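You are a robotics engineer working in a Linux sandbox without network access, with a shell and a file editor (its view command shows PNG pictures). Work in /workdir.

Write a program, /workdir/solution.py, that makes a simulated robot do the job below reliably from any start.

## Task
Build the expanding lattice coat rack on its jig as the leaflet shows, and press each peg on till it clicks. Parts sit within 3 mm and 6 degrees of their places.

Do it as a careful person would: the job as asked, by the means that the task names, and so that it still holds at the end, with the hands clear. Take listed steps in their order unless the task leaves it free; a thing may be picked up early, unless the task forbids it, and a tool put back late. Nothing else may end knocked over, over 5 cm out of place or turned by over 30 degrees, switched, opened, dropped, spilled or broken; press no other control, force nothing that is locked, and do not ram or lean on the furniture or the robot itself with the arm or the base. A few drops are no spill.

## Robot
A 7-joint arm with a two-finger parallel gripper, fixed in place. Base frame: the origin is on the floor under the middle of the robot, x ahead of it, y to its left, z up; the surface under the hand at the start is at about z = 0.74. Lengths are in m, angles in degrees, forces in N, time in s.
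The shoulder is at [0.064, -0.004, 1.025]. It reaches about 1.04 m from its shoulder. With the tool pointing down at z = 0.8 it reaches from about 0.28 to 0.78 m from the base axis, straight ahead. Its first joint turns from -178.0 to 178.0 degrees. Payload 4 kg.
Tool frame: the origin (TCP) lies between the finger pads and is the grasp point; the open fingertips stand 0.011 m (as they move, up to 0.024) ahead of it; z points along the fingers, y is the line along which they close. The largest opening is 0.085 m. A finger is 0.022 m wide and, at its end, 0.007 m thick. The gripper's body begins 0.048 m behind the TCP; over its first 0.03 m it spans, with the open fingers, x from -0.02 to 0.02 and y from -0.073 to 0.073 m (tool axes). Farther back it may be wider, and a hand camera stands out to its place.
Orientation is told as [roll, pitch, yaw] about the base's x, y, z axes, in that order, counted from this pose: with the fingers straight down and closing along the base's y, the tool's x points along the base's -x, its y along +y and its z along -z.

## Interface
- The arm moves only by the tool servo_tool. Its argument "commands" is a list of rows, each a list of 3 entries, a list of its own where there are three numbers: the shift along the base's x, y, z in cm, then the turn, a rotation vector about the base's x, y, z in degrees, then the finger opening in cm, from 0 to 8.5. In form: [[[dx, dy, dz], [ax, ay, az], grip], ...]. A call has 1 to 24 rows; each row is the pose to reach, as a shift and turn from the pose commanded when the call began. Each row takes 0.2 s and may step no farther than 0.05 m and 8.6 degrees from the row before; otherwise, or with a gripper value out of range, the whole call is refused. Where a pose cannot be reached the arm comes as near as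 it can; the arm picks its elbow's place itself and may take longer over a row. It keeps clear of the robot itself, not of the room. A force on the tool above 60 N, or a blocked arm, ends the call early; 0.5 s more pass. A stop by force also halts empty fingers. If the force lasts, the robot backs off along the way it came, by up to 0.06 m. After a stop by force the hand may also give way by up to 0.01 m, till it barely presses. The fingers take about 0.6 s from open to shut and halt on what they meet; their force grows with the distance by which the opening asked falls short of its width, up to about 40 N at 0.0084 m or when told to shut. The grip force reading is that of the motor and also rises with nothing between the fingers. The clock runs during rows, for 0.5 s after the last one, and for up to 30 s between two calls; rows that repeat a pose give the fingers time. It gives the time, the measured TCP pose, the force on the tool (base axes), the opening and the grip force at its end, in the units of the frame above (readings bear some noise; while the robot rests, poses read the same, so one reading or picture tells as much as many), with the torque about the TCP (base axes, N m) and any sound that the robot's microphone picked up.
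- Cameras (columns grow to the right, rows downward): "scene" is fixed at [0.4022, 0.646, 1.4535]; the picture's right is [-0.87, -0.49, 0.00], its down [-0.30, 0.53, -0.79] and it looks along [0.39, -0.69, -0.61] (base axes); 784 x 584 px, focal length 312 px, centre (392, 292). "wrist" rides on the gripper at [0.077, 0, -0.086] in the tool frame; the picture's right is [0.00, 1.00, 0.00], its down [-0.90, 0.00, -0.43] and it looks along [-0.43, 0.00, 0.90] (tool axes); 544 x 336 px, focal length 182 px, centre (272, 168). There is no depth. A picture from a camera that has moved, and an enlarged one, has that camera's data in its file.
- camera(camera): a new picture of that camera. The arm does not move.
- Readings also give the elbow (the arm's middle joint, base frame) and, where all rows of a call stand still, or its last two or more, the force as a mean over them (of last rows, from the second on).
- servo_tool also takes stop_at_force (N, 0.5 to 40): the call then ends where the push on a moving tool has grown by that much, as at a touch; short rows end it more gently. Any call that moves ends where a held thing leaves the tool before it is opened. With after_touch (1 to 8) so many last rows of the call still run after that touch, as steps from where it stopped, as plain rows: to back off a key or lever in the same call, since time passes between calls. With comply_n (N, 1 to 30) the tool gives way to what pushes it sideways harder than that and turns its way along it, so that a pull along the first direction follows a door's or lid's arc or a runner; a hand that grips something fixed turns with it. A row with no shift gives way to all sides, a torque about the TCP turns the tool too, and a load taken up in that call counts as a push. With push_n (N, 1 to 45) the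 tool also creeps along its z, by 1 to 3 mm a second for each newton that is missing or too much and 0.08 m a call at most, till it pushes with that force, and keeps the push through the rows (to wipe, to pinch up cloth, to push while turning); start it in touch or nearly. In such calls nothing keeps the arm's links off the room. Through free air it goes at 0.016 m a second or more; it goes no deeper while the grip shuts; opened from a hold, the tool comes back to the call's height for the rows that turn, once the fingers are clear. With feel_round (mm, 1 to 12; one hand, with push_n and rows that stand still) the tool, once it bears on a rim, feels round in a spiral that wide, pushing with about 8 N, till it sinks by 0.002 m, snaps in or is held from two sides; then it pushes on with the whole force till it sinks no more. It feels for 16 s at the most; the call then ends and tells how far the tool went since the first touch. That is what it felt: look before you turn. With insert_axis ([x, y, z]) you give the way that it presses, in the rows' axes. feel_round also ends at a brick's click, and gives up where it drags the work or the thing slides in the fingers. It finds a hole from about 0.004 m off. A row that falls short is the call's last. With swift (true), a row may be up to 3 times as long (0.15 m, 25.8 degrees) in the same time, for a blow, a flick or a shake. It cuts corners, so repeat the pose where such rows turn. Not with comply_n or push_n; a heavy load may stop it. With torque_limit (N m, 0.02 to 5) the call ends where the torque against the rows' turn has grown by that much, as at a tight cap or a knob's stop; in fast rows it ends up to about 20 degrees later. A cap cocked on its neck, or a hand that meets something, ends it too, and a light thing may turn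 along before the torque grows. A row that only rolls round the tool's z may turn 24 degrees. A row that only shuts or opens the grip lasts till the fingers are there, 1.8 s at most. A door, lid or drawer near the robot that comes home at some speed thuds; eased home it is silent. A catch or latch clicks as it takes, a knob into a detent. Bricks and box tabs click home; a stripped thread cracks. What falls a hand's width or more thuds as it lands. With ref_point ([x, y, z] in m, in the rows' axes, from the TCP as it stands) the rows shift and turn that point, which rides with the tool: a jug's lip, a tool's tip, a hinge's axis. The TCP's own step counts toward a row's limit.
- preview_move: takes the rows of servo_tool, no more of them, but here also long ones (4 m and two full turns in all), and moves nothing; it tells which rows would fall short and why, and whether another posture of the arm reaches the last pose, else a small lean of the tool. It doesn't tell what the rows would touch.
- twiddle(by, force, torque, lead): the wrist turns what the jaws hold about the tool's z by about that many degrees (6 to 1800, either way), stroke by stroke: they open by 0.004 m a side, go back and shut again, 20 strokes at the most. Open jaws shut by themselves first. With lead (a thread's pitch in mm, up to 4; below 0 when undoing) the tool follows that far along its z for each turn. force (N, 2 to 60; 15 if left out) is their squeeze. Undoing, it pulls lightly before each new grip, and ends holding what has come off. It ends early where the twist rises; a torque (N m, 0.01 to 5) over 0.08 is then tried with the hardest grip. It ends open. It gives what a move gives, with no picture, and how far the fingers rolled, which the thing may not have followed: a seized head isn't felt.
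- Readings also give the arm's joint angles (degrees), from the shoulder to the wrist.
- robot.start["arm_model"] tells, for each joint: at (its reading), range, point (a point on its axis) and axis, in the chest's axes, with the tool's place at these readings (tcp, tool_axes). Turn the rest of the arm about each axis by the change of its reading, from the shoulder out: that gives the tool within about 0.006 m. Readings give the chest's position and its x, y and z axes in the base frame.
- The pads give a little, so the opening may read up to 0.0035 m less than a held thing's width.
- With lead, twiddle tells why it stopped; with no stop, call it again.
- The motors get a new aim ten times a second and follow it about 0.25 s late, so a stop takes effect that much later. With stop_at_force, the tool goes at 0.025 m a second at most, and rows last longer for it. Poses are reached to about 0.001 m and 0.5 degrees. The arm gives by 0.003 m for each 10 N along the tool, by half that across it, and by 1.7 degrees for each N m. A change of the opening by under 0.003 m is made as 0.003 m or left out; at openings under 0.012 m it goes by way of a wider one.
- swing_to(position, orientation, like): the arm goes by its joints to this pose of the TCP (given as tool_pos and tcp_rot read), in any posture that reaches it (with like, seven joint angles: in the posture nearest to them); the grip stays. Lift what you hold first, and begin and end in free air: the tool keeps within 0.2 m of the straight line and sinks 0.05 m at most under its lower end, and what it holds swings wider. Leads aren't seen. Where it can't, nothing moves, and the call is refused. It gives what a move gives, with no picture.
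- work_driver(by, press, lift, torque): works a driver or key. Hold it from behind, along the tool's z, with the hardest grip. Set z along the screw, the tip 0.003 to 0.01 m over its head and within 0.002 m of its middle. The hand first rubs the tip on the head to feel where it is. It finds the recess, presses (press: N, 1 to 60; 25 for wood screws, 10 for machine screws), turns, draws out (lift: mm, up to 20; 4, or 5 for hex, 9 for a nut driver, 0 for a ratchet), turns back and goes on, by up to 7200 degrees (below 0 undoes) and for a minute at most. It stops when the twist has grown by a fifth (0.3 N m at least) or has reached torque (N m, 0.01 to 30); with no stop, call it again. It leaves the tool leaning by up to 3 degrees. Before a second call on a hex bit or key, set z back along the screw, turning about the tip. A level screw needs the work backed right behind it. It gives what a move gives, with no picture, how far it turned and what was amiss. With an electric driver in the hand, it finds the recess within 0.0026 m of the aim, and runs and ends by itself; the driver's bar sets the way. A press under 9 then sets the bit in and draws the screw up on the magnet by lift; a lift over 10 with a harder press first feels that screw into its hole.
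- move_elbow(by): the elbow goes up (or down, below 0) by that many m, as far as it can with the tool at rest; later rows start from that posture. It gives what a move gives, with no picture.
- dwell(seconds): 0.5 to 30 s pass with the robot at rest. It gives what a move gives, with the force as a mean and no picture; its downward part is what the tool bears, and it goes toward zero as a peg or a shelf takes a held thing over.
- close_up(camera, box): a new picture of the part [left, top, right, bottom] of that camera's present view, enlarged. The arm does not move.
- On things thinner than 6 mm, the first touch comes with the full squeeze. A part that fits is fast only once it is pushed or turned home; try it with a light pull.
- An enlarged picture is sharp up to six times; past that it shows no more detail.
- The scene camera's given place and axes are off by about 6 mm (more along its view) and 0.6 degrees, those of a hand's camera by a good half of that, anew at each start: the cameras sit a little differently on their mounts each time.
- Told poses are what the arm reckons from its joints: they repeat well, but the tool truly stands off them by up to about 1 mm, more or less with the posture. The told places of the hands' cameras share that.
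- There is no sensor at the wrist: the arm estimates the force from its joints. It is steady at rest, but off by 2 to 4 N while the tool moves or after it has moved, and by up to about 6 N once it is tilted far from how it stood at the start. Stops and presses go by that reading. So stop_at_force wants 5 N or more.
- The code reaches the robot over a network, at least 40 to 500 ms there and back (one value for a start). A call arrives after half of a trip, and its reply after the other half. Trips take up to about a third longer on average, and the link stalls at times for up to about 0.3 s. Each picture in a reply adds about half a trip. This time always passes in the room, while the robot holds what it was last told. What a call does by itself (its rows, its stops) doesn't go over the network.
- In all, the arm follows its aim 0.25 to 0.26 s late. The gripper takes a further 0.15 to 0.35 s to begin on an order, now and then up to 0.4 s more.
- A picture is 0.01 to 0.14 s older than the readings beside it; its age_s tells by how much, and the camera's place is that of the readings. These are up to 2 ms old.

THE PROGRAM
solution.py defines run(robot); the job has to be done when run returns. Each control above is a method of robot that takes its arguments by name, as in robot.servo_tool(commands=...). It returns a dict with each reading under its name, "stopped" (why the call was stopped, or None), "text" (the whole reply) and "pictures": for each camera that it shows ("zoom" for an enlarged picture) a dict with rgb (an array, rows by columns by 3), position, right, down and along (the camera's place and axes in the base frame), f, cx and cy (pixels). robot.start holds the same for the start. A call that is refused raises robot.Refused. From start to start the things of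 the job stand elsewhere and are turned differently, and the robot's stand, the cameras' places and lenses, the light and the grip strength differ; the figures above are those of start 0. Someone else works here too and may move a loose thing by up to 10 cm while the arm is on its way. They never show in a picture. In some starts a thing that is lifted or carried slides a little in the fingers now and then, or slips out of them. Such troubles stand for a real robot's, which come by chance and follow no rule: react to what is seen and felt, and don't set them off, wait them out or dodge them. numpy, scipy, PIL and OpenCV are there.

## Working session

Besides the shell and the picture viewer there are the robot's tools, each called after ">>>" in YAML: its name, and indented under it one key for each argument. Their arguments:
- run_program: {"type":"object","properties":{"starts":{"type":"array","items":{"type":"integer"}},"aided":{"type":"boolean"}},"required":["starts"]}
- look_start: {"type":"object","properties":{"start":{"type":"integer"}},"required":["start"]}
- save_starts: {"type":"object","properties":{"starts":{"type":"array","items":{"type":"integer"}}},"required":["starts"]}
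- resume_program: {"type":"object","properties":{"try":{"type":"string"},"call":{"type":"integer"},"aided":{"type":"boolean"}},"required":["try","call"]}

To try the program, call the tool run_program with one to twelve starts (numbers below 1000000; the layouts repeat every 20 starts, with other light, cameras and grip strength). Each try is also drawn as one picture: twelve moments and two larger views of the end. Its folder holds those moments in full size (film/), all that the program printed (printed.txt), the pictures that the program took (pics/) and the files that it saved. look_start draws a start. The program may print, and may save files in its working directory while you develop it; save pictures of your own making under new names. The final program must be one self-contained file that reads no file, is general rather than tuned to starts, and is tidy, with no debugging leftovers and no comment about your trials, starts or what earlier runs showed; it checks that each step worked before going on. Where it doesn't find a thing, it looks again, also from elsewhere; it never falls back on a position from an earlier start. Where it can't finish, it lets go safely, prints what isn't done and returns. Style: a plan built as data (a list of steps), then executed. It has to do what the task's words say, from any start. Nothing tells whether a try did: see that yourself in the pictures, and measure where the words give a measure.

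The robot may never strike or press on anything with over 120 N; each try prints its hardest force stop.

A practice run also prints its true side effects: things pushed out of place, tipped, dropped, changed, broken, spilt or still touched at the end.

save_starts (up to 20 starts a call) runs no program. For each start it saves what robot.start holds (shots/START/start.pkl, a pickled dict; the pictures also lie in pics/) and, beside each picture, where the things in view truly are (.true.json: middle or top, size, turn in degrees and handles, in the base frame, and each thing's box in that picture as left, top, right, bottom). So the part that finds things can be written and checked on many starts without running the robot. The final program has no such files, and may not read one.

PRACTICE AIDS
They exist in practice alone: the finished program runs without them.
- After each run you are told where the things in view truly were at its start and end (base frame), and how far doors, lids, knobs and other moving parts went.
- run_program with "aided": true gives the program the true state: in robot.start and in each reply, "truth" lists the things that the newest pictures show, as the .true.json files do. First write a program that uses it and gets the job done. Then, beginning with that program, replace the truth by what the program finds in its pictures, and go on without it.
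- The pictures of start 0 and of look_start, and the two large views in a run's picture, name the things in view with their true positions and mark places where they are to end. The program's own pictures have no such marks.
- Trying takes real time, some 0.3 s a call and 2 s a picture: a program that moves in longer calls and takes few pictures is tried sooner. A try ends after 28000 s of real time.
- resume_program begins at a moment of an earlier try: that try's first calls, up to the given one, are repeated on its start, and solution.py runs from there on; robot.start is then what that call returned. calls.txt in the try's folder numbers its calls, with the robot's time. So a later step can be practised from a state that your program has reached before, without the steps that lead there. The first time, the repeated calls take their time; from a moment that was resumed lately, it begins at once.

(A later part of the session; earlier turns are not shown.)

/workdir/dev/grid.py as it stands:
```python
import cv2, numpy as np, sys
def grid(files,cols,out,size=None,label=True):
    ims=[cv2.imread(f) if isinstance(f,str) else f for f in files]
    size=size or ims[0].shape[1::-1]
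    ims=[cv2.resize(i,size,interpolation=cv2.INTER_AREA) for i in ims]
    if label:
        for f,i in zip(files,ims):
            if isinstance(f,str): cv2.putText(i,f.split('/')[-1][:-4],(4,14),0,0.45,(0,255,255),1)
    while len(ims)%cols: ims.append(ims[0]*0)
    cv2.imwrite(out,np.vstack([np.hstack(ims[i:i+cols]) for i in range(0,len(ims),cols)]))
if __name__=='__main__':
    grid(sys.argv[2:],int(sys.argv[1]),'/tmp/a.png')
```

```bash
cd /workdir && cat src/60_grasps.py; sed -n 1,200p src/70_job.py
```

```text
# ---------------------------------------------------------------- grasps and room for the hand

Grasp = namedtuple("Grasp", "pose width held")
CAMERA_AND_WRIST = np.array([[(20, -25, -125), (105, 25, -72)], [(-48, -48, -330), (48, 48, -140)]]) * MM
CORNERS = np.array(list(product((0, 1), repeat=3)))


def hand_body(opening, load=None):
    """Boxes round the whole hand and round what it holds, in the tool's frame."""
    boxes = [hand_boxes(opening), CAMERA_AND_WRIST]
    if load:
        skin = carry(load.pose, load.shape.skin())
        boxes.append([[skin.min(0), skin.max(0)]])
    return np.concatenate(boxes)


def lowest(pose, boxes):
    return carry(pose, boxes[:, CORNERS, np.arange(3)])[..., 2].min()


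def room(pose, boxes, points, floor):
    """The least distance from boxes that ride with a pose to some points and to the floor."""
    bottom = lowest(pose, boxes)
    local = carry(inverse(pose), points[points[:, 2] > bottom - 15 * MM])
    gaps = [span(np.maximum(np.maximum(low - local, local - high), 0)).min(initial=1) for low, high in boxes]
    return min(bottom - floor, *gaps)


def skins(parts):
    return np.vstack([np.empty((0, 3))] + [carry(part.pose, part.shape.skin()) for part in parts])


def low_obstacles(view, part, table):
    """Points on top of the rails, holders and other slats that a view shows round a part."""
    plan = Plan(view, table + RAIL_HEIGHT, cell=1.5 * MM)
    free = plan.valid & ~plan.covered([part], 2.5 * MM)
    masks = {name: cv2.morphologyEx((mask & free).astype(np.uint8), cv2.MORPH_OPEN, np.ones((3, 3)))
             for name, mask in materials(plan.rgb).items()}
    holders = cv2.morphologyEx(masks["wood"], cv2.MORPH_OPEN, np.ones((13, 13)))
    tops = ((masks["wood"], RAIL_HEIGHT), (holders, HOLDER_HEIGHT), (masks["slat"], 2 * RAIL_HEIGHT))
    return np.vstack([plan.points[mask > 0] + (height - RAIL_HEIGHT) * EZ for mask, height in tops])


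def pinch(base, pitch, depth, width):
    """The hand pose that takes the base's origin between its pads, their lowest corner depth under it."""
    lean = abs(np.sin(pitch))
    across = min(2 * PAD_HALF, depth / max(lean, 1e-6))
    touch = np.array([np.sign(pitch) * (across / 2 - PAD_HALF), 0,
                      tip_ahead(width) - (depth - across / 2 * lean) / np.cos(pitch)])
    return base @ hand_pose((0, 0, 0), pitch=pitch) @ frame(-touch)


def yaw_of(hand):
    return heading(np.cross(EZ, hand[:3, 1]))


def slat_grasps(part):
    slat = part.shape
    for flip in (0, np.pi):
        pose = part.pose @ frame(axes=spin(flip * EZ))
        along = pose[:3, 0]
        left = unit(np.cross(EZ, along))
        axes = np.stack([along, left, np.cross(along, left)], 1)
        lean = np.arctan2(pose[:3, 1] @ axes[:, 2], pose[:3, 1] @ left)
        if 2.5 * DEG < abs(lean) < 10 * DEG:
            axes, lean = pose[:3, :3], 0.0
        sin, cos = abs(np.sin(lean)), abs(np.cos(lean))
        wide, thick = slat.WIDTH / 2, slat.THICKNESS / 2
        width = 2 * (wide * cos + thick * sin)
        depth = min(abs(wide * sin - thick * cos) + 4 * MM, wide * sin + thick * cos - 1.5 * MM)
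        offsets = np.arange(0, slat.straight - 3 * MM, 6 * MM)
        for offset, pitch in product(np.r_[offsets, -offsets[1:]], np.arange(0, 56, 5) * DEG):
            hand = pinch(frame(pose[:3, 3] + offset * along, axes), pitch, depth, width)
            cost = abs(offset) / (30 * MM) + pitch / (15 * DEG) + abs(heading(along)) / (180 * DEG)
            yield cost, Grasp(hand, width, Part(slat, inverse(hand) @ pose))


def grasps_across(part, steep):
    """Grasps round a turned part; each grip is a height on the part and the pads' depth there, in mm."""
    shape, axis = part.shape, length_of(part)
    if upright(part):
        yaws, pitches, rolls = np.arange(-90, 91, 15) * DEG, np.arange(0, 31, 5), (0,)
        grips = {PIN: [(30, 9)], PEG: [(50.5, 10)]}[shape]
    else:
        yaws, rolls = heading(axis) + np.array([0, np.pi]), (0, 15, -15, 22, -22)
        pitches = (0, 15, -15, 30, -25, 40) + ((50, 55) if steep else ())
        grips = {PIN: [(25, 4.6), (20, 4.6), (31, 3.6), (3, 6), (3, 3)],
                 PEG: [(50.5, 9), (9, 8), (50.5, 4), (9, 4)]}[shape]
    for yaw, pitch, roll, (rank, (height, depth)) in product(yaws, pitches, rolls, enumerate(grips)):
        width = 2 * shape.radius_at(height * MM)
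        base = frame(carry(part.pose, height * MM * EZ), spin(yaw * EZ) @ spin(roll * DEG * EX))
        hand = pinch(base, pitch * DEG, depth * MM, width)
        forward = unit(np.cross(-hand[:3, 1], axis))
        pose = frame(part.pose[:3, 3], np.stack([forward, np.cross(axis, forward), axis], 1))
        cost = rank + abs(pitch) / 15 + abs(roll) / 5 + abs(yaw_of(hand)) / (60 * DEG)
        yield cost, Grasp(hand, width, Part(shape, inverse(hand) @ pose))


def grasps_endwise(part):
    """Grasps that take a lying turned part between its two ends."""
    shape, axis = part.shape, length_of(part)
    if abs(axis[2]) > np.sin(15 * DEG):
        return
    stances = [(pitch, 0) for pitch in (0, 15, -15, 30, 40, 50)] + [(0, 6), (0, -6)]
    depths = {PIN: (4.4, 3), PEG: (9, 4)}[shape]
    for side, (pitch, offset), (rank, depth) in product((1, -1), stances, enumerate(depths)):
        base = frame(middle_of(part), spin((heading(axis) + side * 90 * DEG) * EZ)) @ frame(offset * MM * EX)
        hand = pinch(base, pitch * DEG, depth * MM, shape.length)
        cost = 5 + 2 * rank + abs(pitch) / 15 + abs(offset) / 6 + abs(yaw_of(hand)) / (60 * DEG)
        yield cost, Grasp(hand, shape.length, Part(shape, inverse(hand) @ part.pose))


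def grasps(part, steep):
    """The ways to take a part that the arm reaches, the best first; steep allows a strongly leaning hand."""
    if isinstance(part.shape, Slat):
        ranked = slat_grasps(part)
    else:
        ranked = chain(grasps_across(part, steep), grasps_endwise(part))
    return [grasp for _, grasp in sorted(ranked, key=lambda pair: pair[0]) if workable(grasp.pose)]


def resting(grasp, spot, standing):
    """The hand pose that holds a part over a spot, upright or lying along the table's edge. Or None."""
    ahead, across, down = length_of(grasp.held)
    yaw = np.copysign(90 * DEG, yaw_of(grasp.pose))
    if standing:
        pitch = np.arctan2(ahead, -down)
        if isinstance(grasp.held.shape, Slat) or abs(across) > 0.5 or abs(pitch) > 46 * DEG:
            return None
    elif abs(across) > 0.7:
        yaw = pitch = 0.0
    else:
        pitch = np.clip(np.arctan2(down * np.sign(ahead), abs(ahead)), -45 * DEG, 58 * DEG)
    hand = hand_pose((0, 0, 0), yaw, pitch)
    return shifted(hand, spot - carry(hand, middle_of(grasp.held)))


def workable(hand):
    """Whether the arm can take this pose and lift the hand from it."""
    return abs(yaw_of(hand)) < 112 * DEG and within_reach(hand) and within_reach(shifted(hand, 75 * MM * EZ))


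# ---------------------------------------------------------------- the plan

# A step fits a part over these sockets, or presses it home there. The part's origin ends at the height
# seat over the jig's top, and meets its mate at the height entry.
Step = namedtuple("Step", "action shape sockets seat entry")
PIN_TIP = PIN.length - SOCKET.DEPTH
SNAP_TRAVEL = 6.5 * MM


def pin_step(socket):
    return Step("fit", PIN, (socket,), -SOCKET.DEPTH, 0.0)


def slat_step(layer, *sockets):
    shape = LONG if len(sockets) == 3 else SHORT
    return Step("fit", shape, sockets, (layer + 0.5) * Slat.THICKNESS, PIN_TIP + Slat.THICKNESS / 2)


def peg_steps(socket):
    press = Step("press", PEG, (socket,), 2 * Slat.THICKNESS, PIN_TIP)
    return press._replace(action="fit", seat=press.seat + SNAP_TRAVEL), press


RIGHT_TO_LEFT = ("right", "far right", "near right", "middle", "far left", "near left", "left")
PLAN = [
    *map(pin_step, RIGHT_TO_LEFT),
    slat_step(0, "near left", "middle", "far right"),
    slat_step(0, "left", "far left"),
    slat_step(0, "near right", "right"),
    slat_step(1, "near right", "middle", "far left"),
    slat_step(1, "near left", "left"),
    slat_step(1, "right", "far right"),
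    *chain(*map(peg_steps, RIGHT_TO_LEFT)),
]
KIT = Counter(step.shape for step in PLAN if step.action == "fit")


def describe(step):
    return f"{step.action} the {step.shape.name} at {' - '.join(step.sockets)}"


# Where the hand first looks for the jig, and the hand's poses about the jig for calibrating the camera:
# (x, height) in mm, (yaw, pitch, roll) in degrees.
TABLE_GUESS = 0.74
LOOKOUTS = ((0.6, 0.0), (0.6, 0.25), (0.6, -0.25), (0.45, 0.0), (0.72, 0.0))
HOME = hand_pose((0.52, 0, TABLE_GUESS + 0.26))
ELBOW_UP = [0, 25, 0, 90, 0, 65, 0]
CALIBRATION = ((0, 140, 0, 0, 0), (0, 100, -45, 0, 0), (0, 100, -90, 0, 0), (0, 110, 0, 0, -20),
               (0, 110, 0, 20, 0), (0, 110, 0, 0, 20), (0, 100, 90, 0, 0), (0, 100, 45, 0, 0),
               (-40, 100, 0, -12, 0))
# Points about the jig's middle over which the camera looks for parts, and spots to put a part down.
STATIONS = ((0, 0.28), (0, -0.32), (0.12, -0.32), (-0.12, -0.32), (0.22, -0.32), (0, 0), (-0.2, 0),
            (-0.2, 0.3), (-0.26, -0.32), (0.14, 0), (0.17, 0.3), (-0.32, 0.15), (-0.32, -0.15))
SPARE_SPOTS = ((-0.2, 0), (-0.2, 0.12), (-0.2, -0.08), (-0.2, 0.24))
# Ranges of x about the jig's middle that the hand may keep to on its way, clear of the base and of the leaflet.
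LANES = np.array([(-np.inf, np.inf), (-0.18, 0.06), (-0.1, 0.0)])
# How a turned part that catches is eased on, in mm: how far the arm bears down at each go, the height over
# the seat at which that isn't needed, and the height up to which the part may be let go.
EASING = {PIN: ((4.5, 4.5), 2.0, 3.0), PEG: ((4.5, 8.0, 11.0), 1.2, 4.0)}
# The gap between each open finger and the part, and the hand's least distance to low things and to the leaflet.
CLEARANCES = np.array([(5, 0.9, 9), (2.5, 0.5, 5), (1.5, 0.05, 3)]) * MM
ATTEMPTS = 24
MOST_PRESS = 50.0


# ---------------------------------------------------------------- doing the job

class Builder:
    """Keeps track of the parts and carries out the plan's steps."""

    def __init__(self, robot):
        self.arm = Arm(robot)
        self.jig = self.table = self.jig_top = None
        self.leaflet = np.empty((0, 3))
        self.loose = []
        self.phantoms = []
        self.done = set()
        self.load = None

    # ---- what is where

    def set_jig(self, jig):
        self.jig, self.table = jig, jig[2, 3] - JIG_THICKNESS
        grid = np.mgrid[-1:1:67j, -1:1:113j, 0:0:1j].reshape(3, -1).T
        self.jig_top = carry(jig, grid * [*JIG_HALF, 0])

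    def goal(self, step):
        sockets = np.array([SOCKETS[name] for name in step.sockets])
        yaw = heading(sockets[-1] - sockets[0])
        return self.jig @ frame(sockets.mean(0) + step.seat * EZ, spin(yaw * EZ))

    def fitted(self):
        """The parts on the jig, by their shapes and sockets."""
        return {(step.shape, step.sockets): Part(step.shape, self.goal(step)) for step in PLAN if step in self.done}

    def known(self, but=None):
        return [part for part in (*self.loose, *self.fitted().values()) if part is not but]

    def obstacles(self, but=None):
        return np.vstack([self.jig_top, skins(self.known(but))])

    def missing(self, shape):
        return max(0, KIT[shape] - sum(part.shape is shape for part in self.known()))

    def forget(self, part):
        self.loose = [other for other in self.loose if other is not part]

    def level_at(self, point):
        """About how high the things lie at a point."""
        if (np.abs(carry(inverse(self.jig), point)[:2]) > JIG_HALF).any():
            return self.table + 7 * MM
        return self.jig[2, 3] + 10 * MM * any(isinstance(step.shape, Slat) for step in self.done)

    def spares_leaflet(self, hand, berth=9 * MM):
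        return room(hand, hand_body(30 * MM, self.load), self.leaflet, -np.inf) > berth

    # ---- moving

    def travel(self, pose, rest=0):
        """Goes to a pose: up as far as needed, across, if need be round the leaflet, and down."""
        arm, points = self.arm, self.obstacles()
        boxes = hand_body(max(arm.width, arm.opening), self.load)
        berth = 5 * MM if self.spares_leaflet(arm.aim, 6 * MM) else -np.inf

        def free(hand):
            return (within_reach(hand, -8 * MM) and room(hand, boxes, points, self.jig[2, 3]) > 9 * MM
                    and self.spares_leaflet(hand, berth))

        levels = min(arm.aim[2, 3], pose[2, 3]) + np.arange(0, 200, 5) * MM
        for level, lane in product(levels, self.jig[0, 3] + LANES):
            start, end = (at_height(one, max(one[2, 3], level)) for one in (arm.aim, pose))
            corners = [start, *(shifted(one, (np.clip(one[0, 3], *lane) - one[0, 3]) * EX) for one in (start, end)
                                if not lane[0] <= one[0, 3] <= lane[1]), end]
            way = chain([end, start], *(between(a, b, 12 * MM) for a, b in zip(corners, corners[1:])))
            if all(map(free, way)):
                break
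        else:
            raise Trouble("there is no free way for the hand")
        if start[2, 3] > arm.aim[2, 3]:
            arm.go(start, 15 * MM)
        pace = 30 * MM if self.load else 45 * MM
        for corner in corners[1:-1]:
            arm.go(corner, pace)
        if end[2, 3] > pose[2, 3]:
            arm.go(end, pace)
            pace = 15 * MM
        arm.go(pose, pace, rest)

    def straighten(self):
        """Brings the elbow back up if the arm has strayed into another posture."""
        if self.arm.joints[1] < 0 or abs(self.arm.joints[2]) > 70:
            self.travel(HOME)
            self.arm.swing(HOME, ELBOW_UP)

    def go_over(self, point, distance, asides=(0.0,)):
        """Takes the camera to where it looks down on a point."""
        for scale, aside in product((1, 1.3, 1.6, 2), asides):
            pose = vantage(point, scale * distance, scale * aside)
            if self.spares_leaflet(pose, 20 * MM):
                break
        self.travel(pose, rest=2)

    # ---- looking

    def find_the_jig(self):
        arm = self.arm
        arm.swing(HOME, ELBOW_UP)
        for (x, y), rise in ((lookout, rise) for rise in (15, 45, -15) for lookout in LOOKOUTS):
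            top = TABLE_GUESS + rise * MM
            arm.go(vantage(np.array([x, y, top]), 0.35), rest=2)
            jig = find_jig(arm.look(), top)
            if jig is None:
                continue
            views = []
            for ahead, height, *angles in CALIBRATION:
                arm.go(hand_pose(jig[:3, 3] + np.array([ahead, 0, height]) * MM, *np.multiply(angles, DEG)), rest=3)
                views.append(arm.look())
            solved = calibrate(views, jig, arm.fix)
            if solved:
                break
        else:
            raise Trouble("the jig wasn't found")
        jig, arm.fix = solved
        dbg('jig', show(jig), 'fix', show(arm.fix))
        self.set_jig(frame(jig[:3, 3], spin(heading(jig[:3, 0]) * EZ)))
        arm.balance(views[0], self.jig_top)

    def find_the_leaflet(self):
        for aside in (0, 0.15, -0.15):
            self.travel(hand_pose(carry(self.jig, [0, aside, 0.2]), pitch=30 * DEG), rest=1)
            points = find_leaflet(self.arm.look(), self.jig)
            if points is not None:
                self.leaflet = points
                return

    def get_ready(self):
        self.find_the_jig()
        self.find_the_leaflet()
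```

```bash
cd /workdir && sed -n 200,570p src/70_job.py
```

```text
        self.find_the_leaflet()
        self.survey()
        self.loose.sort(key=lambda part: span(middle_of(part) - self.jig[:3, 3]))

    def note_parts(self, view, shape, standing, level):
        """Adds the parts of a shape that a view shows and that aren't known yet."""
        for sighting in spot_parts(view, shape, standing, level, self.known()):
            if not self.missing(shape):
                return
            found = pin_down([view], sighting.part, 0.0 if standing else 12 * MM, self.known())
            part = Part(shape, found.pose)
            listed = self.loose + [phantom for phantom in self.phantoms if phantom.shape is shape]
            taken = any(span(middle_of(part) - middle_of(other)) < 14 * MM for other in listed)
            dbg('  spotted', shape.name, standing, show(found.pose), sighting.score, found.support, tinted(view, part, self.known()), taken, when=found.support > 0.7)
            if found.support > 0.7 and not taken and looks_right([view], part, found.support, self.known()):
                self.loose.insert(0, part)

    def survey(self, near=None):
        """Looks over the table, first near a point if one is given, till no part is missing."""
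        points = [carry(self.jig, [x, y, 0]) for x, y in STATIONS]
        if near is not None:
            points = [np.r_[near[:2], self.jig[2, 3]]] + sorted(points, key=lambda point: span(point - near))
        tile = np.array(list(product((-0.125, 0.125), (-0.2, 0.2), (0,))))
        for point in points:
            wanted = [shape for shape in KIT if self.missing(shape)]
            if not wanted:
                return
            self.arm.opening = WIDE_OPEN
            self.go_over(point, 0.34)
            level, views = self.level_at(point), {}
            for shape in wanted:
                small = isinstance(shape, Turned)
                if small not in views:
                    views[small] = self.arm.look(point + tile if small else None)
                for standing in (True, False) if small else (False,):
                    if self.missing(shape):
                        self.note_parts(views[small], shape, standing, level)
        self.phantoms = []

    def locate(self, part):
        """Looks closely from two sides at a part that should be there; gives it and the low things round it."""
        shape, middle = part.shape, middle_of(part)
        distance = max(0.21, 2.3 * shape.half.max())
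        self.go_over(middle, distance, np.copysign(0.45 * distance, -middle[1]) * np.array([1, -1]))
        views = [self.arm.look(bounds(part, 20 * MM))]
        self.go_over(middle, distance)
        views.append(self.arm.look(bounds(part, 30 * MM)))
        self.forget(part)
        others = [other for other in self.known() if span(middle_of(other) - middle) < 0.2]
        level = part.pose[2, 3] if upright(part) else self.level_at(middle)
        sightings = spot_parts(views[-1], shape, upright(part), level, others)
        for sighting in [one for one in sightings if span((middle_of(one.part) - middle)[:2]) < 30 * MM][:2]:
            found = pin_down(views, sighting.part, 24 * MM, others)
            seen = Part(shape, found.pose)
            dbg('  located', shape.name, show(found.pose), sighting.score, found.support, tinted(views[-1], seen, others))
            if found.support > 0.62 and looks_right(views, seen, found.support, others):
                self.loose.append(seen)
                return seen, low_obstacles(views[-1], seen, self.table)
        self.phantoms.append(part)
        raise Trouble(f"the {shape.name} isn't where it was")

    def check_load(self, view):
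        """Measures how the part sits in the fingers."""
        shape, pose = self.load.shape, view.hand @ self.load.pose
        pivot = frame(carry(view.hand, 15 * MM * EZ), view.hand[:3, :3])
        slack = (4, 2, 4, 5, 5, 2) if isinstance(shape, Slat) else (4, 1, 4, 0.5, 5, 0.01)
        others = list(self.fitted().values())
        best = fit([view], shape, pose, slack, others=others)
        dbg('  as held', show(inverse(pose) @ best.pose), best.support)
        if best.support < 0.88:
            rated = []
            for pitch in (0, 6, -6, 12, -12, 20, -20, 30, -30):
                tilted = nudged(pivot, np.r_[0, 0, 0, 0, pitch * DEG, 0]) @ inverse(pivot) @ pose
                poses = around(tilted, pivot, (15, 1), (1, 1), (12, 1.5), None, (3, 1.5))
                scores = rate([view], shape, poses, 0.4 * MM)
                rated.append((scores.max(), poses[scores.argmax()]))
            moved = [fit([view], shape, guess, slack, others=others)
                     for _, guess in sorted(rated, key=lambda pair: -pair[0])[:3]]
            best = max(best, *moved, key=lambda one: one.support - 0.3 * span(turn_between(pose, one.pose)))
        dbg('  in hand', show(inverse(pose) @ best.pose), best.support, self.arm.width * 1000)
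        if best.support < 0.6:
            raise Trouble(f"the {shape.name} can't be made out in the fingers")
        self.load = Part(shape, inverse(view.hand) @ best.pose)

    def in_place(self, step):
        """Whether a picture from here shows the step's part on its seat."""
        shape, goal = step.shape, self.goal(step)
        view = self.arm.look(bounds(Part(shape, goal), 6 * MM))
        others = [part for key, part in self.fitted().items() if key != (shape, step.sockets)]
        slack = (2, 2, 2, 2, 2, 1) if isinstance(shape, Slat) else (2, 2, 2, 3, 3, 0.01)
        perched = (step.action, shape) == ("fit", PEG)
        for rise in (0, 4 * MM, -SNAP_TRAVEL) if perched else (0,):
            seated = Part(shape, shifted(goal, rise * EZ))
            found = fit([view], *seated, slack, others=others, floor=self.jig[2, 3] - 1 * MM)
            part = Part(shape, found.pose)
            off = span(bounds(part, 0) - bounds(seated, 0)).max()
            dbg('  in place', describe(step), show(inverse(seated.pose) @ found.pose), found.support, off * 1000, tinted(view, part, others))
            if found.support > 0.6 and off < (7 if perched else 5) * MM and looks_right([view], part, found.support, others):
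                return True
        return False

    def go_over_jig(self):
        self.arm.opening = WIDE_OPEN
        self.go_over(carry(self.jig, 0.05 * EX), 0.32)

    def inspect(self, latest):
        """Looks at each unfastened part on the jig, and at the seat of the latest step, to see what is done."""
        self.go_over_jig()
        covered = set()
        for step in reversed(PLAN):
            if step in self.done or (step is latest and step.action == "fit"):
                if step.action == "press" or covered.intersection(step.sockets) or self.in_place(step):
                    self.done.add(step)
                    covered.update(step.sockets)
                else:
                    self.done.discard(step)

    # ---- handling

    def spare_spot(self, but):
        """A free spot on the table in front of the jig."""
        others = skins(part for part in self.loose if part is not but)
        spots = [carry(self.jig, [x, y, -JIG_THICKNESS]) for x, y in SPARE_SPOTS]
        return max(spots, key=lambda spot: span(others - spot).min(initial=0.16))

    def seat_pose(self, grasp, step):
        """The pose in which the held part can be put on its seat, or None."""
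        goal, points = self.goal(step), self.obstacles()
        for yaw in (0,) if isinstance(step.shape, Slat) else (0, 20, -20, 45, -45):
            pose = goal @ frame(axes=spin(yaw * DEG * EZ))
            hand = pose @ inverse(grasp.held.pose)
            level = abs(hand[2, 1]) < np.sin(6 * DEG) and -15 * DEG < np.arcsin(hand[2, 0]) < 41 * DEG
            if (level and hand[2, 2] < 0 and workable(hand) and abs(yaw_of(hand) - yaw_of(grasp.pose)) < 165 * DEG
                    and room(hand, hand_body(grasp.width + 8 * MM), points, self.table) > 0.5 * MM
                    and self.spares_leaflet(hand)):
                return pose
        return None

    def choose_grasp(self, part, low, step):
        """A grasp with room for the hand, and the opening for it; best one that serves for the step itself."""
        points, spot = np.vstack([low, self.obstacles(but=part)]), self.spare_spot(part)
        points = points[span(points - middle_of(part)) < 0.3]
        ways = grasps(part, steep=span(middle_of(part) - spot) < 0.06)
        uses = [lambda grasp: self.seat_pose(grasp, step) is not None,
                lambda grasp: resting(grasp, spot, standing=True) is not None,
                lambda grasp: True]
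        for gap, least, berth in CLEARANCES:
            roomy = [grasp for grasp in ways
                     if room(grasp.pose, hand_body(grasp.width + 2 * gap), self.leaflet, -np.inf) > berth
                     and all(room(grasp.pose, hand_body(grasp.width + extra), points, self.table) > least
                             for extra in (2 * gap, 1 * MM))]
            for use, grasp in product(uses, roomy):
                if use(grasp):
                    return grasp, grasp.width + 2 * gap
        raise Trouble(f"there is no room to grasp the {part.shape.name}")

    def pick_up(self, part, grasp, opening):
        arm = self.arm
        dbg('  grasp', show(grasp.pose), 'held', show(grasp.held.pose), opening * 1000)
        top = skins([part])[:, 2].max()
        rise = top + 12 * MM - lowest(grasp.pose, hand_boxes(opening))
        arm.opening = opening
        self.travel(shifted(grasp.pose, rise * EZ), rest=2)
        still = fit([arm.look(bounds(part, 5 * MM))], *part, (2, 2, 0.1, 0.1, 0.1, 0.1), others=self.known(but=part))
        dbg('  still', show(inverse(part.pose) @ still.pose), still.support)
        if still.support < 0.45:
            raise Trouble(f"the {part.shape.name} has moved")
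        arm.go(shifted(grasp.pose, 8 * MM * EZ), 10 * MM)
        if arm.feel(grasp.pose, 12) and arm.pose[2, 3] > grasp.pose[2, 3] + 2 * MM:
            raise Trouble(f"the fingers met something beside the {part.shape.name}")
        arm.grip(0)
        dbg('  gripped', arm.width * 1000, show(inverse(grasp.pose) @ arm.pose))
        held = inverse(arm.pose) @ grasp.pose @ grasp.held.pose
        if isinstance(part.shape, Slat) and abs(arm.width - Slat.THICKNESS) < 2.5 * MM:
            held = frame(held[:3, 3], np.stack([held[:3, 0], np.cross(EY, held[:3, 0]), EY], 1))
        elif not -4.5 * MM < arm.width - grasp.width < 3 * MM:
            arm.grip(opening)
            raise Trouble(f"the {part.shape.name} isn't properly between the fingers")
        self.forget(part)
        self.load = Part(part.shape, held)
        arm.go(shifted(arm.aim, 12 * MM * EZ), 5 * MM)

    def as_held(self):
        return Grasp(self.arm.aim, self.arm.width, self.load)

    def let_go(self, gap):
        """Opens the fingers and lifts them over the part; gives the part as it was left."""
        arm, part = self.arm, Part(self.load.shape, self.arm.pose @ self.load.pose)
        on_edge = isinstance(part.shape, Slat) and arm.width < 16 * MM
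        self.load = None
        arm.grip(min(arm.width + 2 * gap, WIDE_OPEN))
        if on_edge:
            part = self.tip_over(part, gap)
        rise = skins([part])[:, 2].max() + 15 * MM - lowest(arm.aim, hand_boxes(arm.opening))
        arm.go(shifted(arm.aim, rise * EZ), 10 * MM, rest=1)
        return part

    def tip_over(self, part, gap):
        """Lays a slat that stands on edge between the open fingers flat, by pushing its upper edge aside."""
        arm = self.arm
        way = arm.aim[:3, 1] * -np.sign(arm.aim[0, 1])
        arm.go(shifted(arm.aim, (self.table + 16 * MM - lowest(arm.aim, hand_boxes(arm.opening))) * EZ), 10 * MM)
        arm.go(shifted(arm.aim, (gap + 14 * MM) * way), 4 * MM)
        middle = np.r_[(middle_of(part) + 16 * MM * way)[:2], self.table + Slat.THICKNESS / 2]
        return Part(part.shape, laid(part.shape, middle, heading(length_of(part))))

    def put_down(self):
        """Puts the held part on a free spot, standing if it can, to be taken anew."""
        arm, spot = self.arm, self.spare_spot(None)

        def touching():
            hand = resting(self.as_held(), spot, standing=True)
            hand = resting(self.as_held(), spot, standing=False) if hand is None else hand
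            bottom = min(skins([Part(self.load.shape, hand @ self.load.pose)])[:, 2].min(),
                         lowest(hand, hand_body(arm.width)) - 0.5 * MM)
            return shifted(hand, (self.table + 0.5 * MM - bottom) * EZ)

        self.travel(shifted(touching(), 25 * MM * EZ), rest=2)
        try:
            self.check_load(arm.look(bounds(Part(self.load.shape, arm.pose @ self.load.pose), 12 * MM)))
        except Trouble as trouble:
            print(f"Putting it down by feel: {trouble}.")
        hand = touching()
        dbg('  put down', show(hand), show(hand @ self.load.pose))
        arm.go(shifted(hand, 15 * MM * EZ), 10 * MM)
        arm.feel(hand, 8)
        self.loose.insert(0, self.let_go(14 * MM))

    def line_up(self, step):
        """Holds the part over its seat and measures both; gives the seat as the camera finds it."""
        arm, shape = self.arm, step.shape
        for _ in range(4):
            seat = self.seat_pose(self.as_held(), step)
            if seat is None:
                raise Trouble(f"the {shape.name} sits too askew in the fingers")
            entry = shifted(seat, (step.entry - step.seat) * EZ)
            over = shifted(entry, 12 * MM * EZ - 20 * MM * compass(yaw_of(seat @ inverse(self.load.pose))))
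            self.travel(over @ inverse(self.load.pose), rest=2)
            view = arm.look(np.vstack([bounds(Part(shape, over), 10 * MM), bounds(Part(SOCKET, entry), 8 * MM)]))
            self.check_load(view)
            load = Part(shape, view.hand @ self.load.pose)
            if span(bounds(load) - bounds(Part(shape, over))).max() < 4 * MM:
                break
        if isinstance(shape, Slat):
            return seat
        if shape is PIN:
            mate, floor = Part(SOCKET, shifted(seat, -step.seat * EZ)), -np.inf
        else:
            mate, floor = Part(PIN, shifted(seat, -(step.seat + SOCKET.DEPTH) * EZ)), seat[2, 3] - SNAP_TRAVEL + 3 * MM
        found = fit([view], *mate, (2, 2, 0.01, 0.01, 0.01, 0.01), others=[load], floor=floor)
        dbg('  mate', show(inverse(mate.pose) @ found.pose)[:2], found.support)
        return shifted(seat, (found.pose - mate.pose)[:3, 3]) if found.support > 0.6 else seat

    def insert(self, step):
        """Lowers the held part onto its seat; where it catches, twists it under a growing push."""
        arm = self.arm
        pushes, snug, slack = EASING.get(step.shape, ((), 0, 2.5))
        for _ in range(3):
            seat = self.line_up(step)
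            hand = seat @ inverse(self.load.pose)
            arm.go(shifted(hand, (step.entry - step.seat + 5 * MM) * EZ), 6 * MM)
            arm.feel(shifted(hand, -0.5 * MM * EZ), 14)
            dbg('  down', show(inverse(seat) @ arm.pose @ self.load.pose), arm.force)
            for push in pushes:
                proud = arm.pose[2, 3] - hand[2, 3]
                if proud < snug * MM:
                    break
                pressed = bearing_down(shifted(seat, proud * EZ), push * MM)
                arm.send([pressed @ frame(axes=spin(twist * DEG * EZ)) @ inverse(self.load.pose)
                          for twist in (0, 6, 12, 6, 0, -6, -12, -6, 0)])
                dbg('  twisted', push, show(inverse(seat) @ arm.pose @ self.load.pose), arm.force)
                arm.go(arm.pose)
            if arm.clicks or arm.pose[2, 3] < hand[2, 3] + slack * MM:
                return
        raise Trouble(f"the {step.shape.name} doesn't go onto its seat")

    # ---- the steps

    def fit(self, step):
        """Takes a part to the step's seat, or else to where it can be taken better."""
        if not any(part.shape is step.shape for part in self.loose):
            raise Trouble(f"no {step.shape.name} is in sight")
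        part, low = self.locate(next(part for part in self.loose if part.shape is step.shape))
        grasp, opening = self.choose_grasp(part, low, step)
        self.pick_up(part, grasp, opening)
        if self.seat_pose(self.as_held(), step) is None:
            self.put_down()
            return
        self.insert(step)
        self.let_go(4 * MM)
        if not self.in_place(step):
            raise Trouble(f"the {step.shape.name} isn't on its seat")
        self.done.add(step)

    def press(self, step):
        """Bears down on a peg with the shut fingers, harder and harder, till it clicks."""
        arm = self.arm
        home = hand_pose(carry(self.goal(step), (PEG.length + tip_ahead(0)) * EZ))
        clear = shifted(home, (SNAP_TRAVEL + 15 * MM) * EZ)
        arm.opening = 0
        self.travel(clear, rest=3)
        for depth in np.arange(0, 40, 4) * MM:
            if arm.clicks or arm.force[2] > MOST_PRESS:
                break
            arm.go(bearing_down(shifted(home, SNAP_TRAVEL * EZ), depth), 4 * MM)
            dbg('  press', depth * 1000, (arm.pose - home)[:3, 3] * 1000, arm.force, arm.clicks)
        arm.go(clear, 8 * MM)
        if not arm.clicks:
            raise Trouble("the peg doesn't click")
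        arm.clicks = 0
        self.done.add(step)

    def take_stock(self, step):
        """After trouble: empties the hand, and finds out anew what is where."""
        scene = self.arm.pose[:3, 3]
        if self.load and self.arm.width > 4 * MM:
            self.put_down()
        self.load = None
        self.straighten()
        self.inspect(step)
        self.survey(near=scene)

    def build(self):
        """Carries out the plan's first open step, again and again, and looks over the finished rack."""
        tries, upset = Counter(), False
        while len(self.done) < len(PLAN):
            step = next(step for step in PLAN if step not in self.done)
            tries[step] += 1
            if tries[step] > ATTEMPTS:
                raise Trouble(f"too many tries to {describe(step)}")
            dbg(describe(step), 'upset' * upset)
            try:
                (self.take_stock if upset else getattr(self, step.action))(step)
                upset = False
            except (Trouble, self.arm.robot.Refused) as trouble:
                print(f"Trying to {describe(step)}: {trouble}.")
                upset = True
        self.go_over_jig()
        self.done -= {step for step in PLAN if step.action == "press" and not self.in_place(step)}

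    def withdraw(self):
        """Puts down what the hand holds, if need be right where it is, and takes the hand clear of the work."""
        arm = self.arm
        if self.load and arm.width > 4 * MM:
            try:
                self.put_down()
            except Trouble:
                if self.load:
                    arm.feel(at_height(arm.aim, self.table), 8)
                    self.let_go(14 * MM)
        self.load = None
        if self.jig is not None:
            self.go_over(carry(self.jig, -0.1 * EX), 0.36)


def run(robot):
    builder = Builder(robot)
    for stage in ((builder.get_ready, builder.build), (builder.withdraw,)):
        try:
            for act in stage:
                act()
        except (Trouble, robot.Refused) as trouble:
            print(f"Giving up: {trouble}.")
    undone = [describe(step) for step in PLAN if step not in builder.done]
    print(f"Not done: {'; '.join(undone)}." if undone else "The rack is built and every peg has clicked.")
```

```bash
cd /workdir && cat dev/off.py dev/tail.py dev/build.py dev/ed.py dev/lg.py
```

```text
import sys, glob; sys.path.insert(0,'/workdir/dev')
import lg
from grid import grid
import numpy as np
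np.set_printoptions(precision=2,suppress=True,linewidth=200)
exec(''.join(open(f).read() for f in sorted(glob.glob('/workdir/src/*.py'))))
def dbg(*a,when=True): when and print(*[round(float(x),2) if isinstance(x,(float,np.floating)) else x for x in a])
def show(pose): return np.r_[pose[:3, 3] * 1000, Rotation.from_matrix(pose[:3, :3]).as_euler('xyz', degrees=True)]
def unshow(v): return frame(np.array(v[:3])*MM, Rotation.from_euler('xyz',v[3:],degrees=True).as_matrix())
def views_of(run,fix):
    start,L=lg.load(run);w=.085;out={};hand=np.eye(4)
    for n,name,kw,q in L:
        w=q.get('width',w)
        if 'tool_pos' in q: hand=frame(q['tool_pos'],Rotation.from_euler('xyz',q['tcp_rot'],degrees=True).as_matrix()@np.diag([-1.,1,-1]))
        if q['pictures']: out[n]=View(lg.pic(q),fix,np.ones(3),hand,w)
    return out
def draw(view,parts,gamma=.8,**kw):
    im=(255*(np.clip(view.rgb[:,:,::-1],0,255)/255.)**gamma).astype('u1').copy()
    for sh,pose in parts:
        P,t=visible_outline(view,sh,pose,**kw)
        for q in view.project(P): cv2.circle(im,tuple(((q-.5)*16).astype(int)),12,(0,255,0),-1,cv2.LINE_AA,4)
    return im

def state(run,n=None):
    import pickle
    S=pickle.load(open(glob.glob(f'/workdir/runs/*{run}*')[-1]+'/snap.pkl','rb'));k=max([k for k in S if n is None or k<=n] or [min(S)]);return S[k]

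class FakeRobot:
    Refused=RuntimeError
    start=dict(pictures={'wrist':{}},tool_pos=[.5,0,1],tcp_rot=[0,0,180],width=.085,force=[0,0,0],**{'joint angles':[0]*7})
SH={s.name:s for s in (PIN,PEG,LONG,SHORT)}
def builder(run,n):
    d=state(run,n); b=Builder(FakeRobot); a=b.arm
    b.set_jig(d['jig']); b.loose=[Part(SH[k],p) for k,p in d['loose']]; b.done={PLAN[k] for k in d['fitted']}; b.leaflet=d['leaflet']
    a.fix,a.gains,a.aim,a.opening=d['fix'],d['gains'],d['aim'],d['opening']
    V=views_of(run,a.fix)
    for v in V.values(): v.rgb=np.float32(v.rgb*a.gains)
    return b,V
def located(run,n):
    import re
    l=[l for l in open(glob.glob(f'/workdir/runs/*{run}*')[-1]+'/dbg.txt') if l.startswith(f'[{n} ') and 'located' in l][-1]
    m=re.search(r'located (.*) \[(.*)\]',l); return Part(SH[m[1]],unshow([float(x) for x in m[2].split()]))

# ---- dev logging (not part of the final program)
import pickle as _pickle, time as _time
_LOG = []
class _Spy:
    def __init__(self, robot):
        self._r = robot; self.start = robot.start; self.Refused = robot.Refused; self.n = 0; self.truth = robot.start.get('truth'); self.t = 0
    def __getattr__(self, name):
        def call(**kw):
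            r = getattr(self._r, name)(**kw); self.n += 1
            if r.get('truth'): self.truth = r['truth']
            self.last = r
            self.t = r.get('time_s', self.t)
            q = {k: v for k, v in r.items() if k != 'pictures'}
            q['pictures'] = {c: {k: (v if k != 'rgb' else cv2.imencode('.png', np.asarray(v))[1]) for k, v in p.items()} for c, p in r['pictures'].items()}
            _LOG.append((self.n, name, kw, q))
            extra = [l for l in r['text'].split('\n') if any(w in l for w in ('sound', 'heard', 'left the', 'fell short', 'falls short', 'blocked', 'above 60', 'reach'))]
            if extra: dbg('!!', ' | '.join(extra)[:200])
            return r
        return call
_SPY = None
import builtins as _b
_OUT = open('dbg.txt', 'w')
def dbg(*a, when=True):
    if not when: return
    np.set_printoptions(precision=1, suppress=True, linewidth=200)
    _b.print(f'[{_SPY.n} {_SPY.t:.0f}s]', *[round(float(x), 2) if isinstance(x, (float, np.floating)) else x for x in a], file=_OUT, flush=True)
def print(*a):
    dbg('##', *a); _b.print(f'[{_SPY.n}]', *[str(x)[:150] for x in a])
import warnings; warnings.filterwarnings('ignore', message='Gimbal')
def show(pose):
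    return np.r_[pose[:3, 3] * 1000, Rotation.from_matrix(pose[:3, :3]).as_euler('xyz', degrees=True)]
_SNAP = {}
_SH = {s.name: s for s in (PIN, PEG, LONG, SHORT)}
def _snap(b, name):
    a = b.arm
    _SNAP[_SPY.n] = dict(upset=name == 'take_stock', jig=b.jig, table=b.table, loose=[(p.shape.name, p.pose) for p in b.loose], fitted=[PLAN.index(s) for s in b.done], leaflet=b.leaflet, clicks=a.clicks,
        load=b.load and (b.load.shape.name, b.load.pose), fix=a.fix, gains=a.gains, aim=a.aim, opening=a.opening, lens={k: a.lens[k] for k in ('f', 'cx', 'cy')})
def _restore(b, d):
    a = b.arm
    b.set_jig(d['jig']); b.loose = [Part(_SH[n], p) for n, p in d['loose']]
    b.done = {PLAN[k] for k in d['fitted']}; b.leaflet = d.get('leaflet', b.leaflet); a.clicks = d.get('clicks', 0)
    b.load = d['load'] and Part(_SH[d['load'][0]], d['load'][1])
    a.fix, a.gains, a.aim, a.opening = d['fix'], d['gains'], d['aim'], d['opening']
def _wrap(name):
    old = getattr(Builder, name)
    def new(self, *a, **k):
        _snap(self, name); return old(self, *a, **k)
    setattr(Builder, name, new)
for _n in ('fit', 'press', 'take_stock'): _wrap(_n)
if '_STATE' in globals():
    def _ready(self):
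        _restore(self, _STATE)
        if _STATE.get('upset'): self.take_stock(next(step for step in PLAN if step not in self.done))
    Builder.get_ready = _ready
_run = run
def run(robot):
    global _SPY
    _SPY = _Spy(robot)
    if '_STATE' in globals():
        _SPY.n = _STATE['n']; _SPY.start = dict(robot.start, pictures={'wrist': dict(_STATE['lens'], rgb=np.zeros((336, 544, 3)))})
        if 'tool_pos' not in _SPY.start: _SPY.start.update(_STATE['reading'], force=[0, 0, 0], **{'joint angles': [0, 25, 0, 90, 0, 65, 0]})
    try:
        _run(_SPY)
    finally:
        _pickle.dump((robot.start, _LOG), open('log.pkl', 'wb')); _pickle.dump(_SNAP, open('snap.pkl', 'wb'))
"""build.py final | dev [extra.py ...] | resume RUN CALL [extra.py ...]"""
import glob, sys, re, pickle
src=''.join(open(f).read() for f in sorted(glob.glob('/workdir/src/*.py')))
if sys.argv[1]=='final':
    src=re.sub(r'^ *dbg\(.*\n','',src,flags=re.M).rstrip()+'\n'
else:
    extra=sys.argv[2:]
    if sys.argv[1]=='resume':
        d=glob.glob(f'/workdir/runs/*{sys.argv[2]}*')[-1];n=int(sys.argv[3]);extra=sys.argv[4:]
        snaps=pickle.load(open(d+'/snap.pkl','rb'))
        if n not in snaps: sys.exit(f'snapshots at {list(snaps)}')
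        q=[q for k,_,_,q in pickle.load(open(d+'/log.pkl','rb'))[1] if k<=n and 'tool_pos' in q]
        st=dict(snaps[n],n=n,reading={k:q[-1][k] for k in ('tool_pos','tcp_rot','width')} if q else {})
        src+=f'\nimport pickle as _p\n_STATE=_p.loads({pickle.dumps(st)!r})\n'
    src+=''.join(open(f).read() for f in extra)+open('/workdir/dev/tail.py').read()
compile(src,'solution.py','exec')
open('/workdir/solution.py','w').write(src)
def sub(path, old, new, count=1):
    path='/workdir/src/'+[f for f in __import__('os').listdir('/workdir/src') if f.startswith(str(path))][0]
    s=open(path).read(); assert old in s, (path, old); open(path,'w').write(s.replace(old,new,count))
def cut(n,a,b,new):
    import os
    p='/workdir/src/'+[f for f in os.listdir('/workdir/src') if f.startswith(str(n))][0]
    s=open(p).read(); i=s.index(a); j=s.index(b,i); open(p,'w').write(s[:i]+new+s[j:])
import pickle, numpy as np, cv2, sys, glob
sys.path.insert(0,'/workdir/dev')
from grid import grid
def load(run):
    d=glob.glob(f'/workdir/runs/*{run}*')[-1]
    start,L=pickle.load(open(d+'/log.pkl','rb'))
    return start,L
def pic(q):
    p=dict(list(q['pictures'].values())[0]);p['rgb']=cv2.imdecode(p['rgb'],1);return p
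def sheet(run,ns,cols=3,size=(544,336),gamma=.8):
    start,L=load(run);ims=[]
    for n,name,kw,q in L:
        if n in ns and q['pictures']:
            im=(255*(pic(q)['rgb'][:,:,::-1]/255.)**gamma).astype('u1').copy();cv2.putText(im,str(n),(4,20),0,.7,(0,255,255),2);ims.append(im)
    grid(ims,cols,'/tmp/a.png',size=size)
def calls(run,a,b):
    start,L=load(run)
    for n,name,kw,q in L:
        if a<=n<=b:
            if 'tool_pos' in q: print(n,name,len(kw.get('commands',[])),{k:v for k,v in kw.items() if k!='commands'},np.round(np.array(kw['commands'][-1][0])*10,1) if 'commands' in kw else '',q['tool_pos'],q['tcp_rot'],q['force'],q['width'],q['gripper_force'],(q['stopped'] or '')[:60],q.get('sound',''))
            else: print(n,name)
if __name__=='__main__':
    if sys.argv[1]=='calls': calls(sys.argv[2],int(sys.argv[3]),int(sys.argv[4]))
    elif sys.argv[1]=='range': sheet(sys.argv[2],range(int(sys.argv[3]),int(sys.argv[4])+1),*([4,(408,252)] if len(sys.argv)>5 else []))
    else: sheet(sys.argv[2],[int(a) for a in sys.argv[3:]])
```

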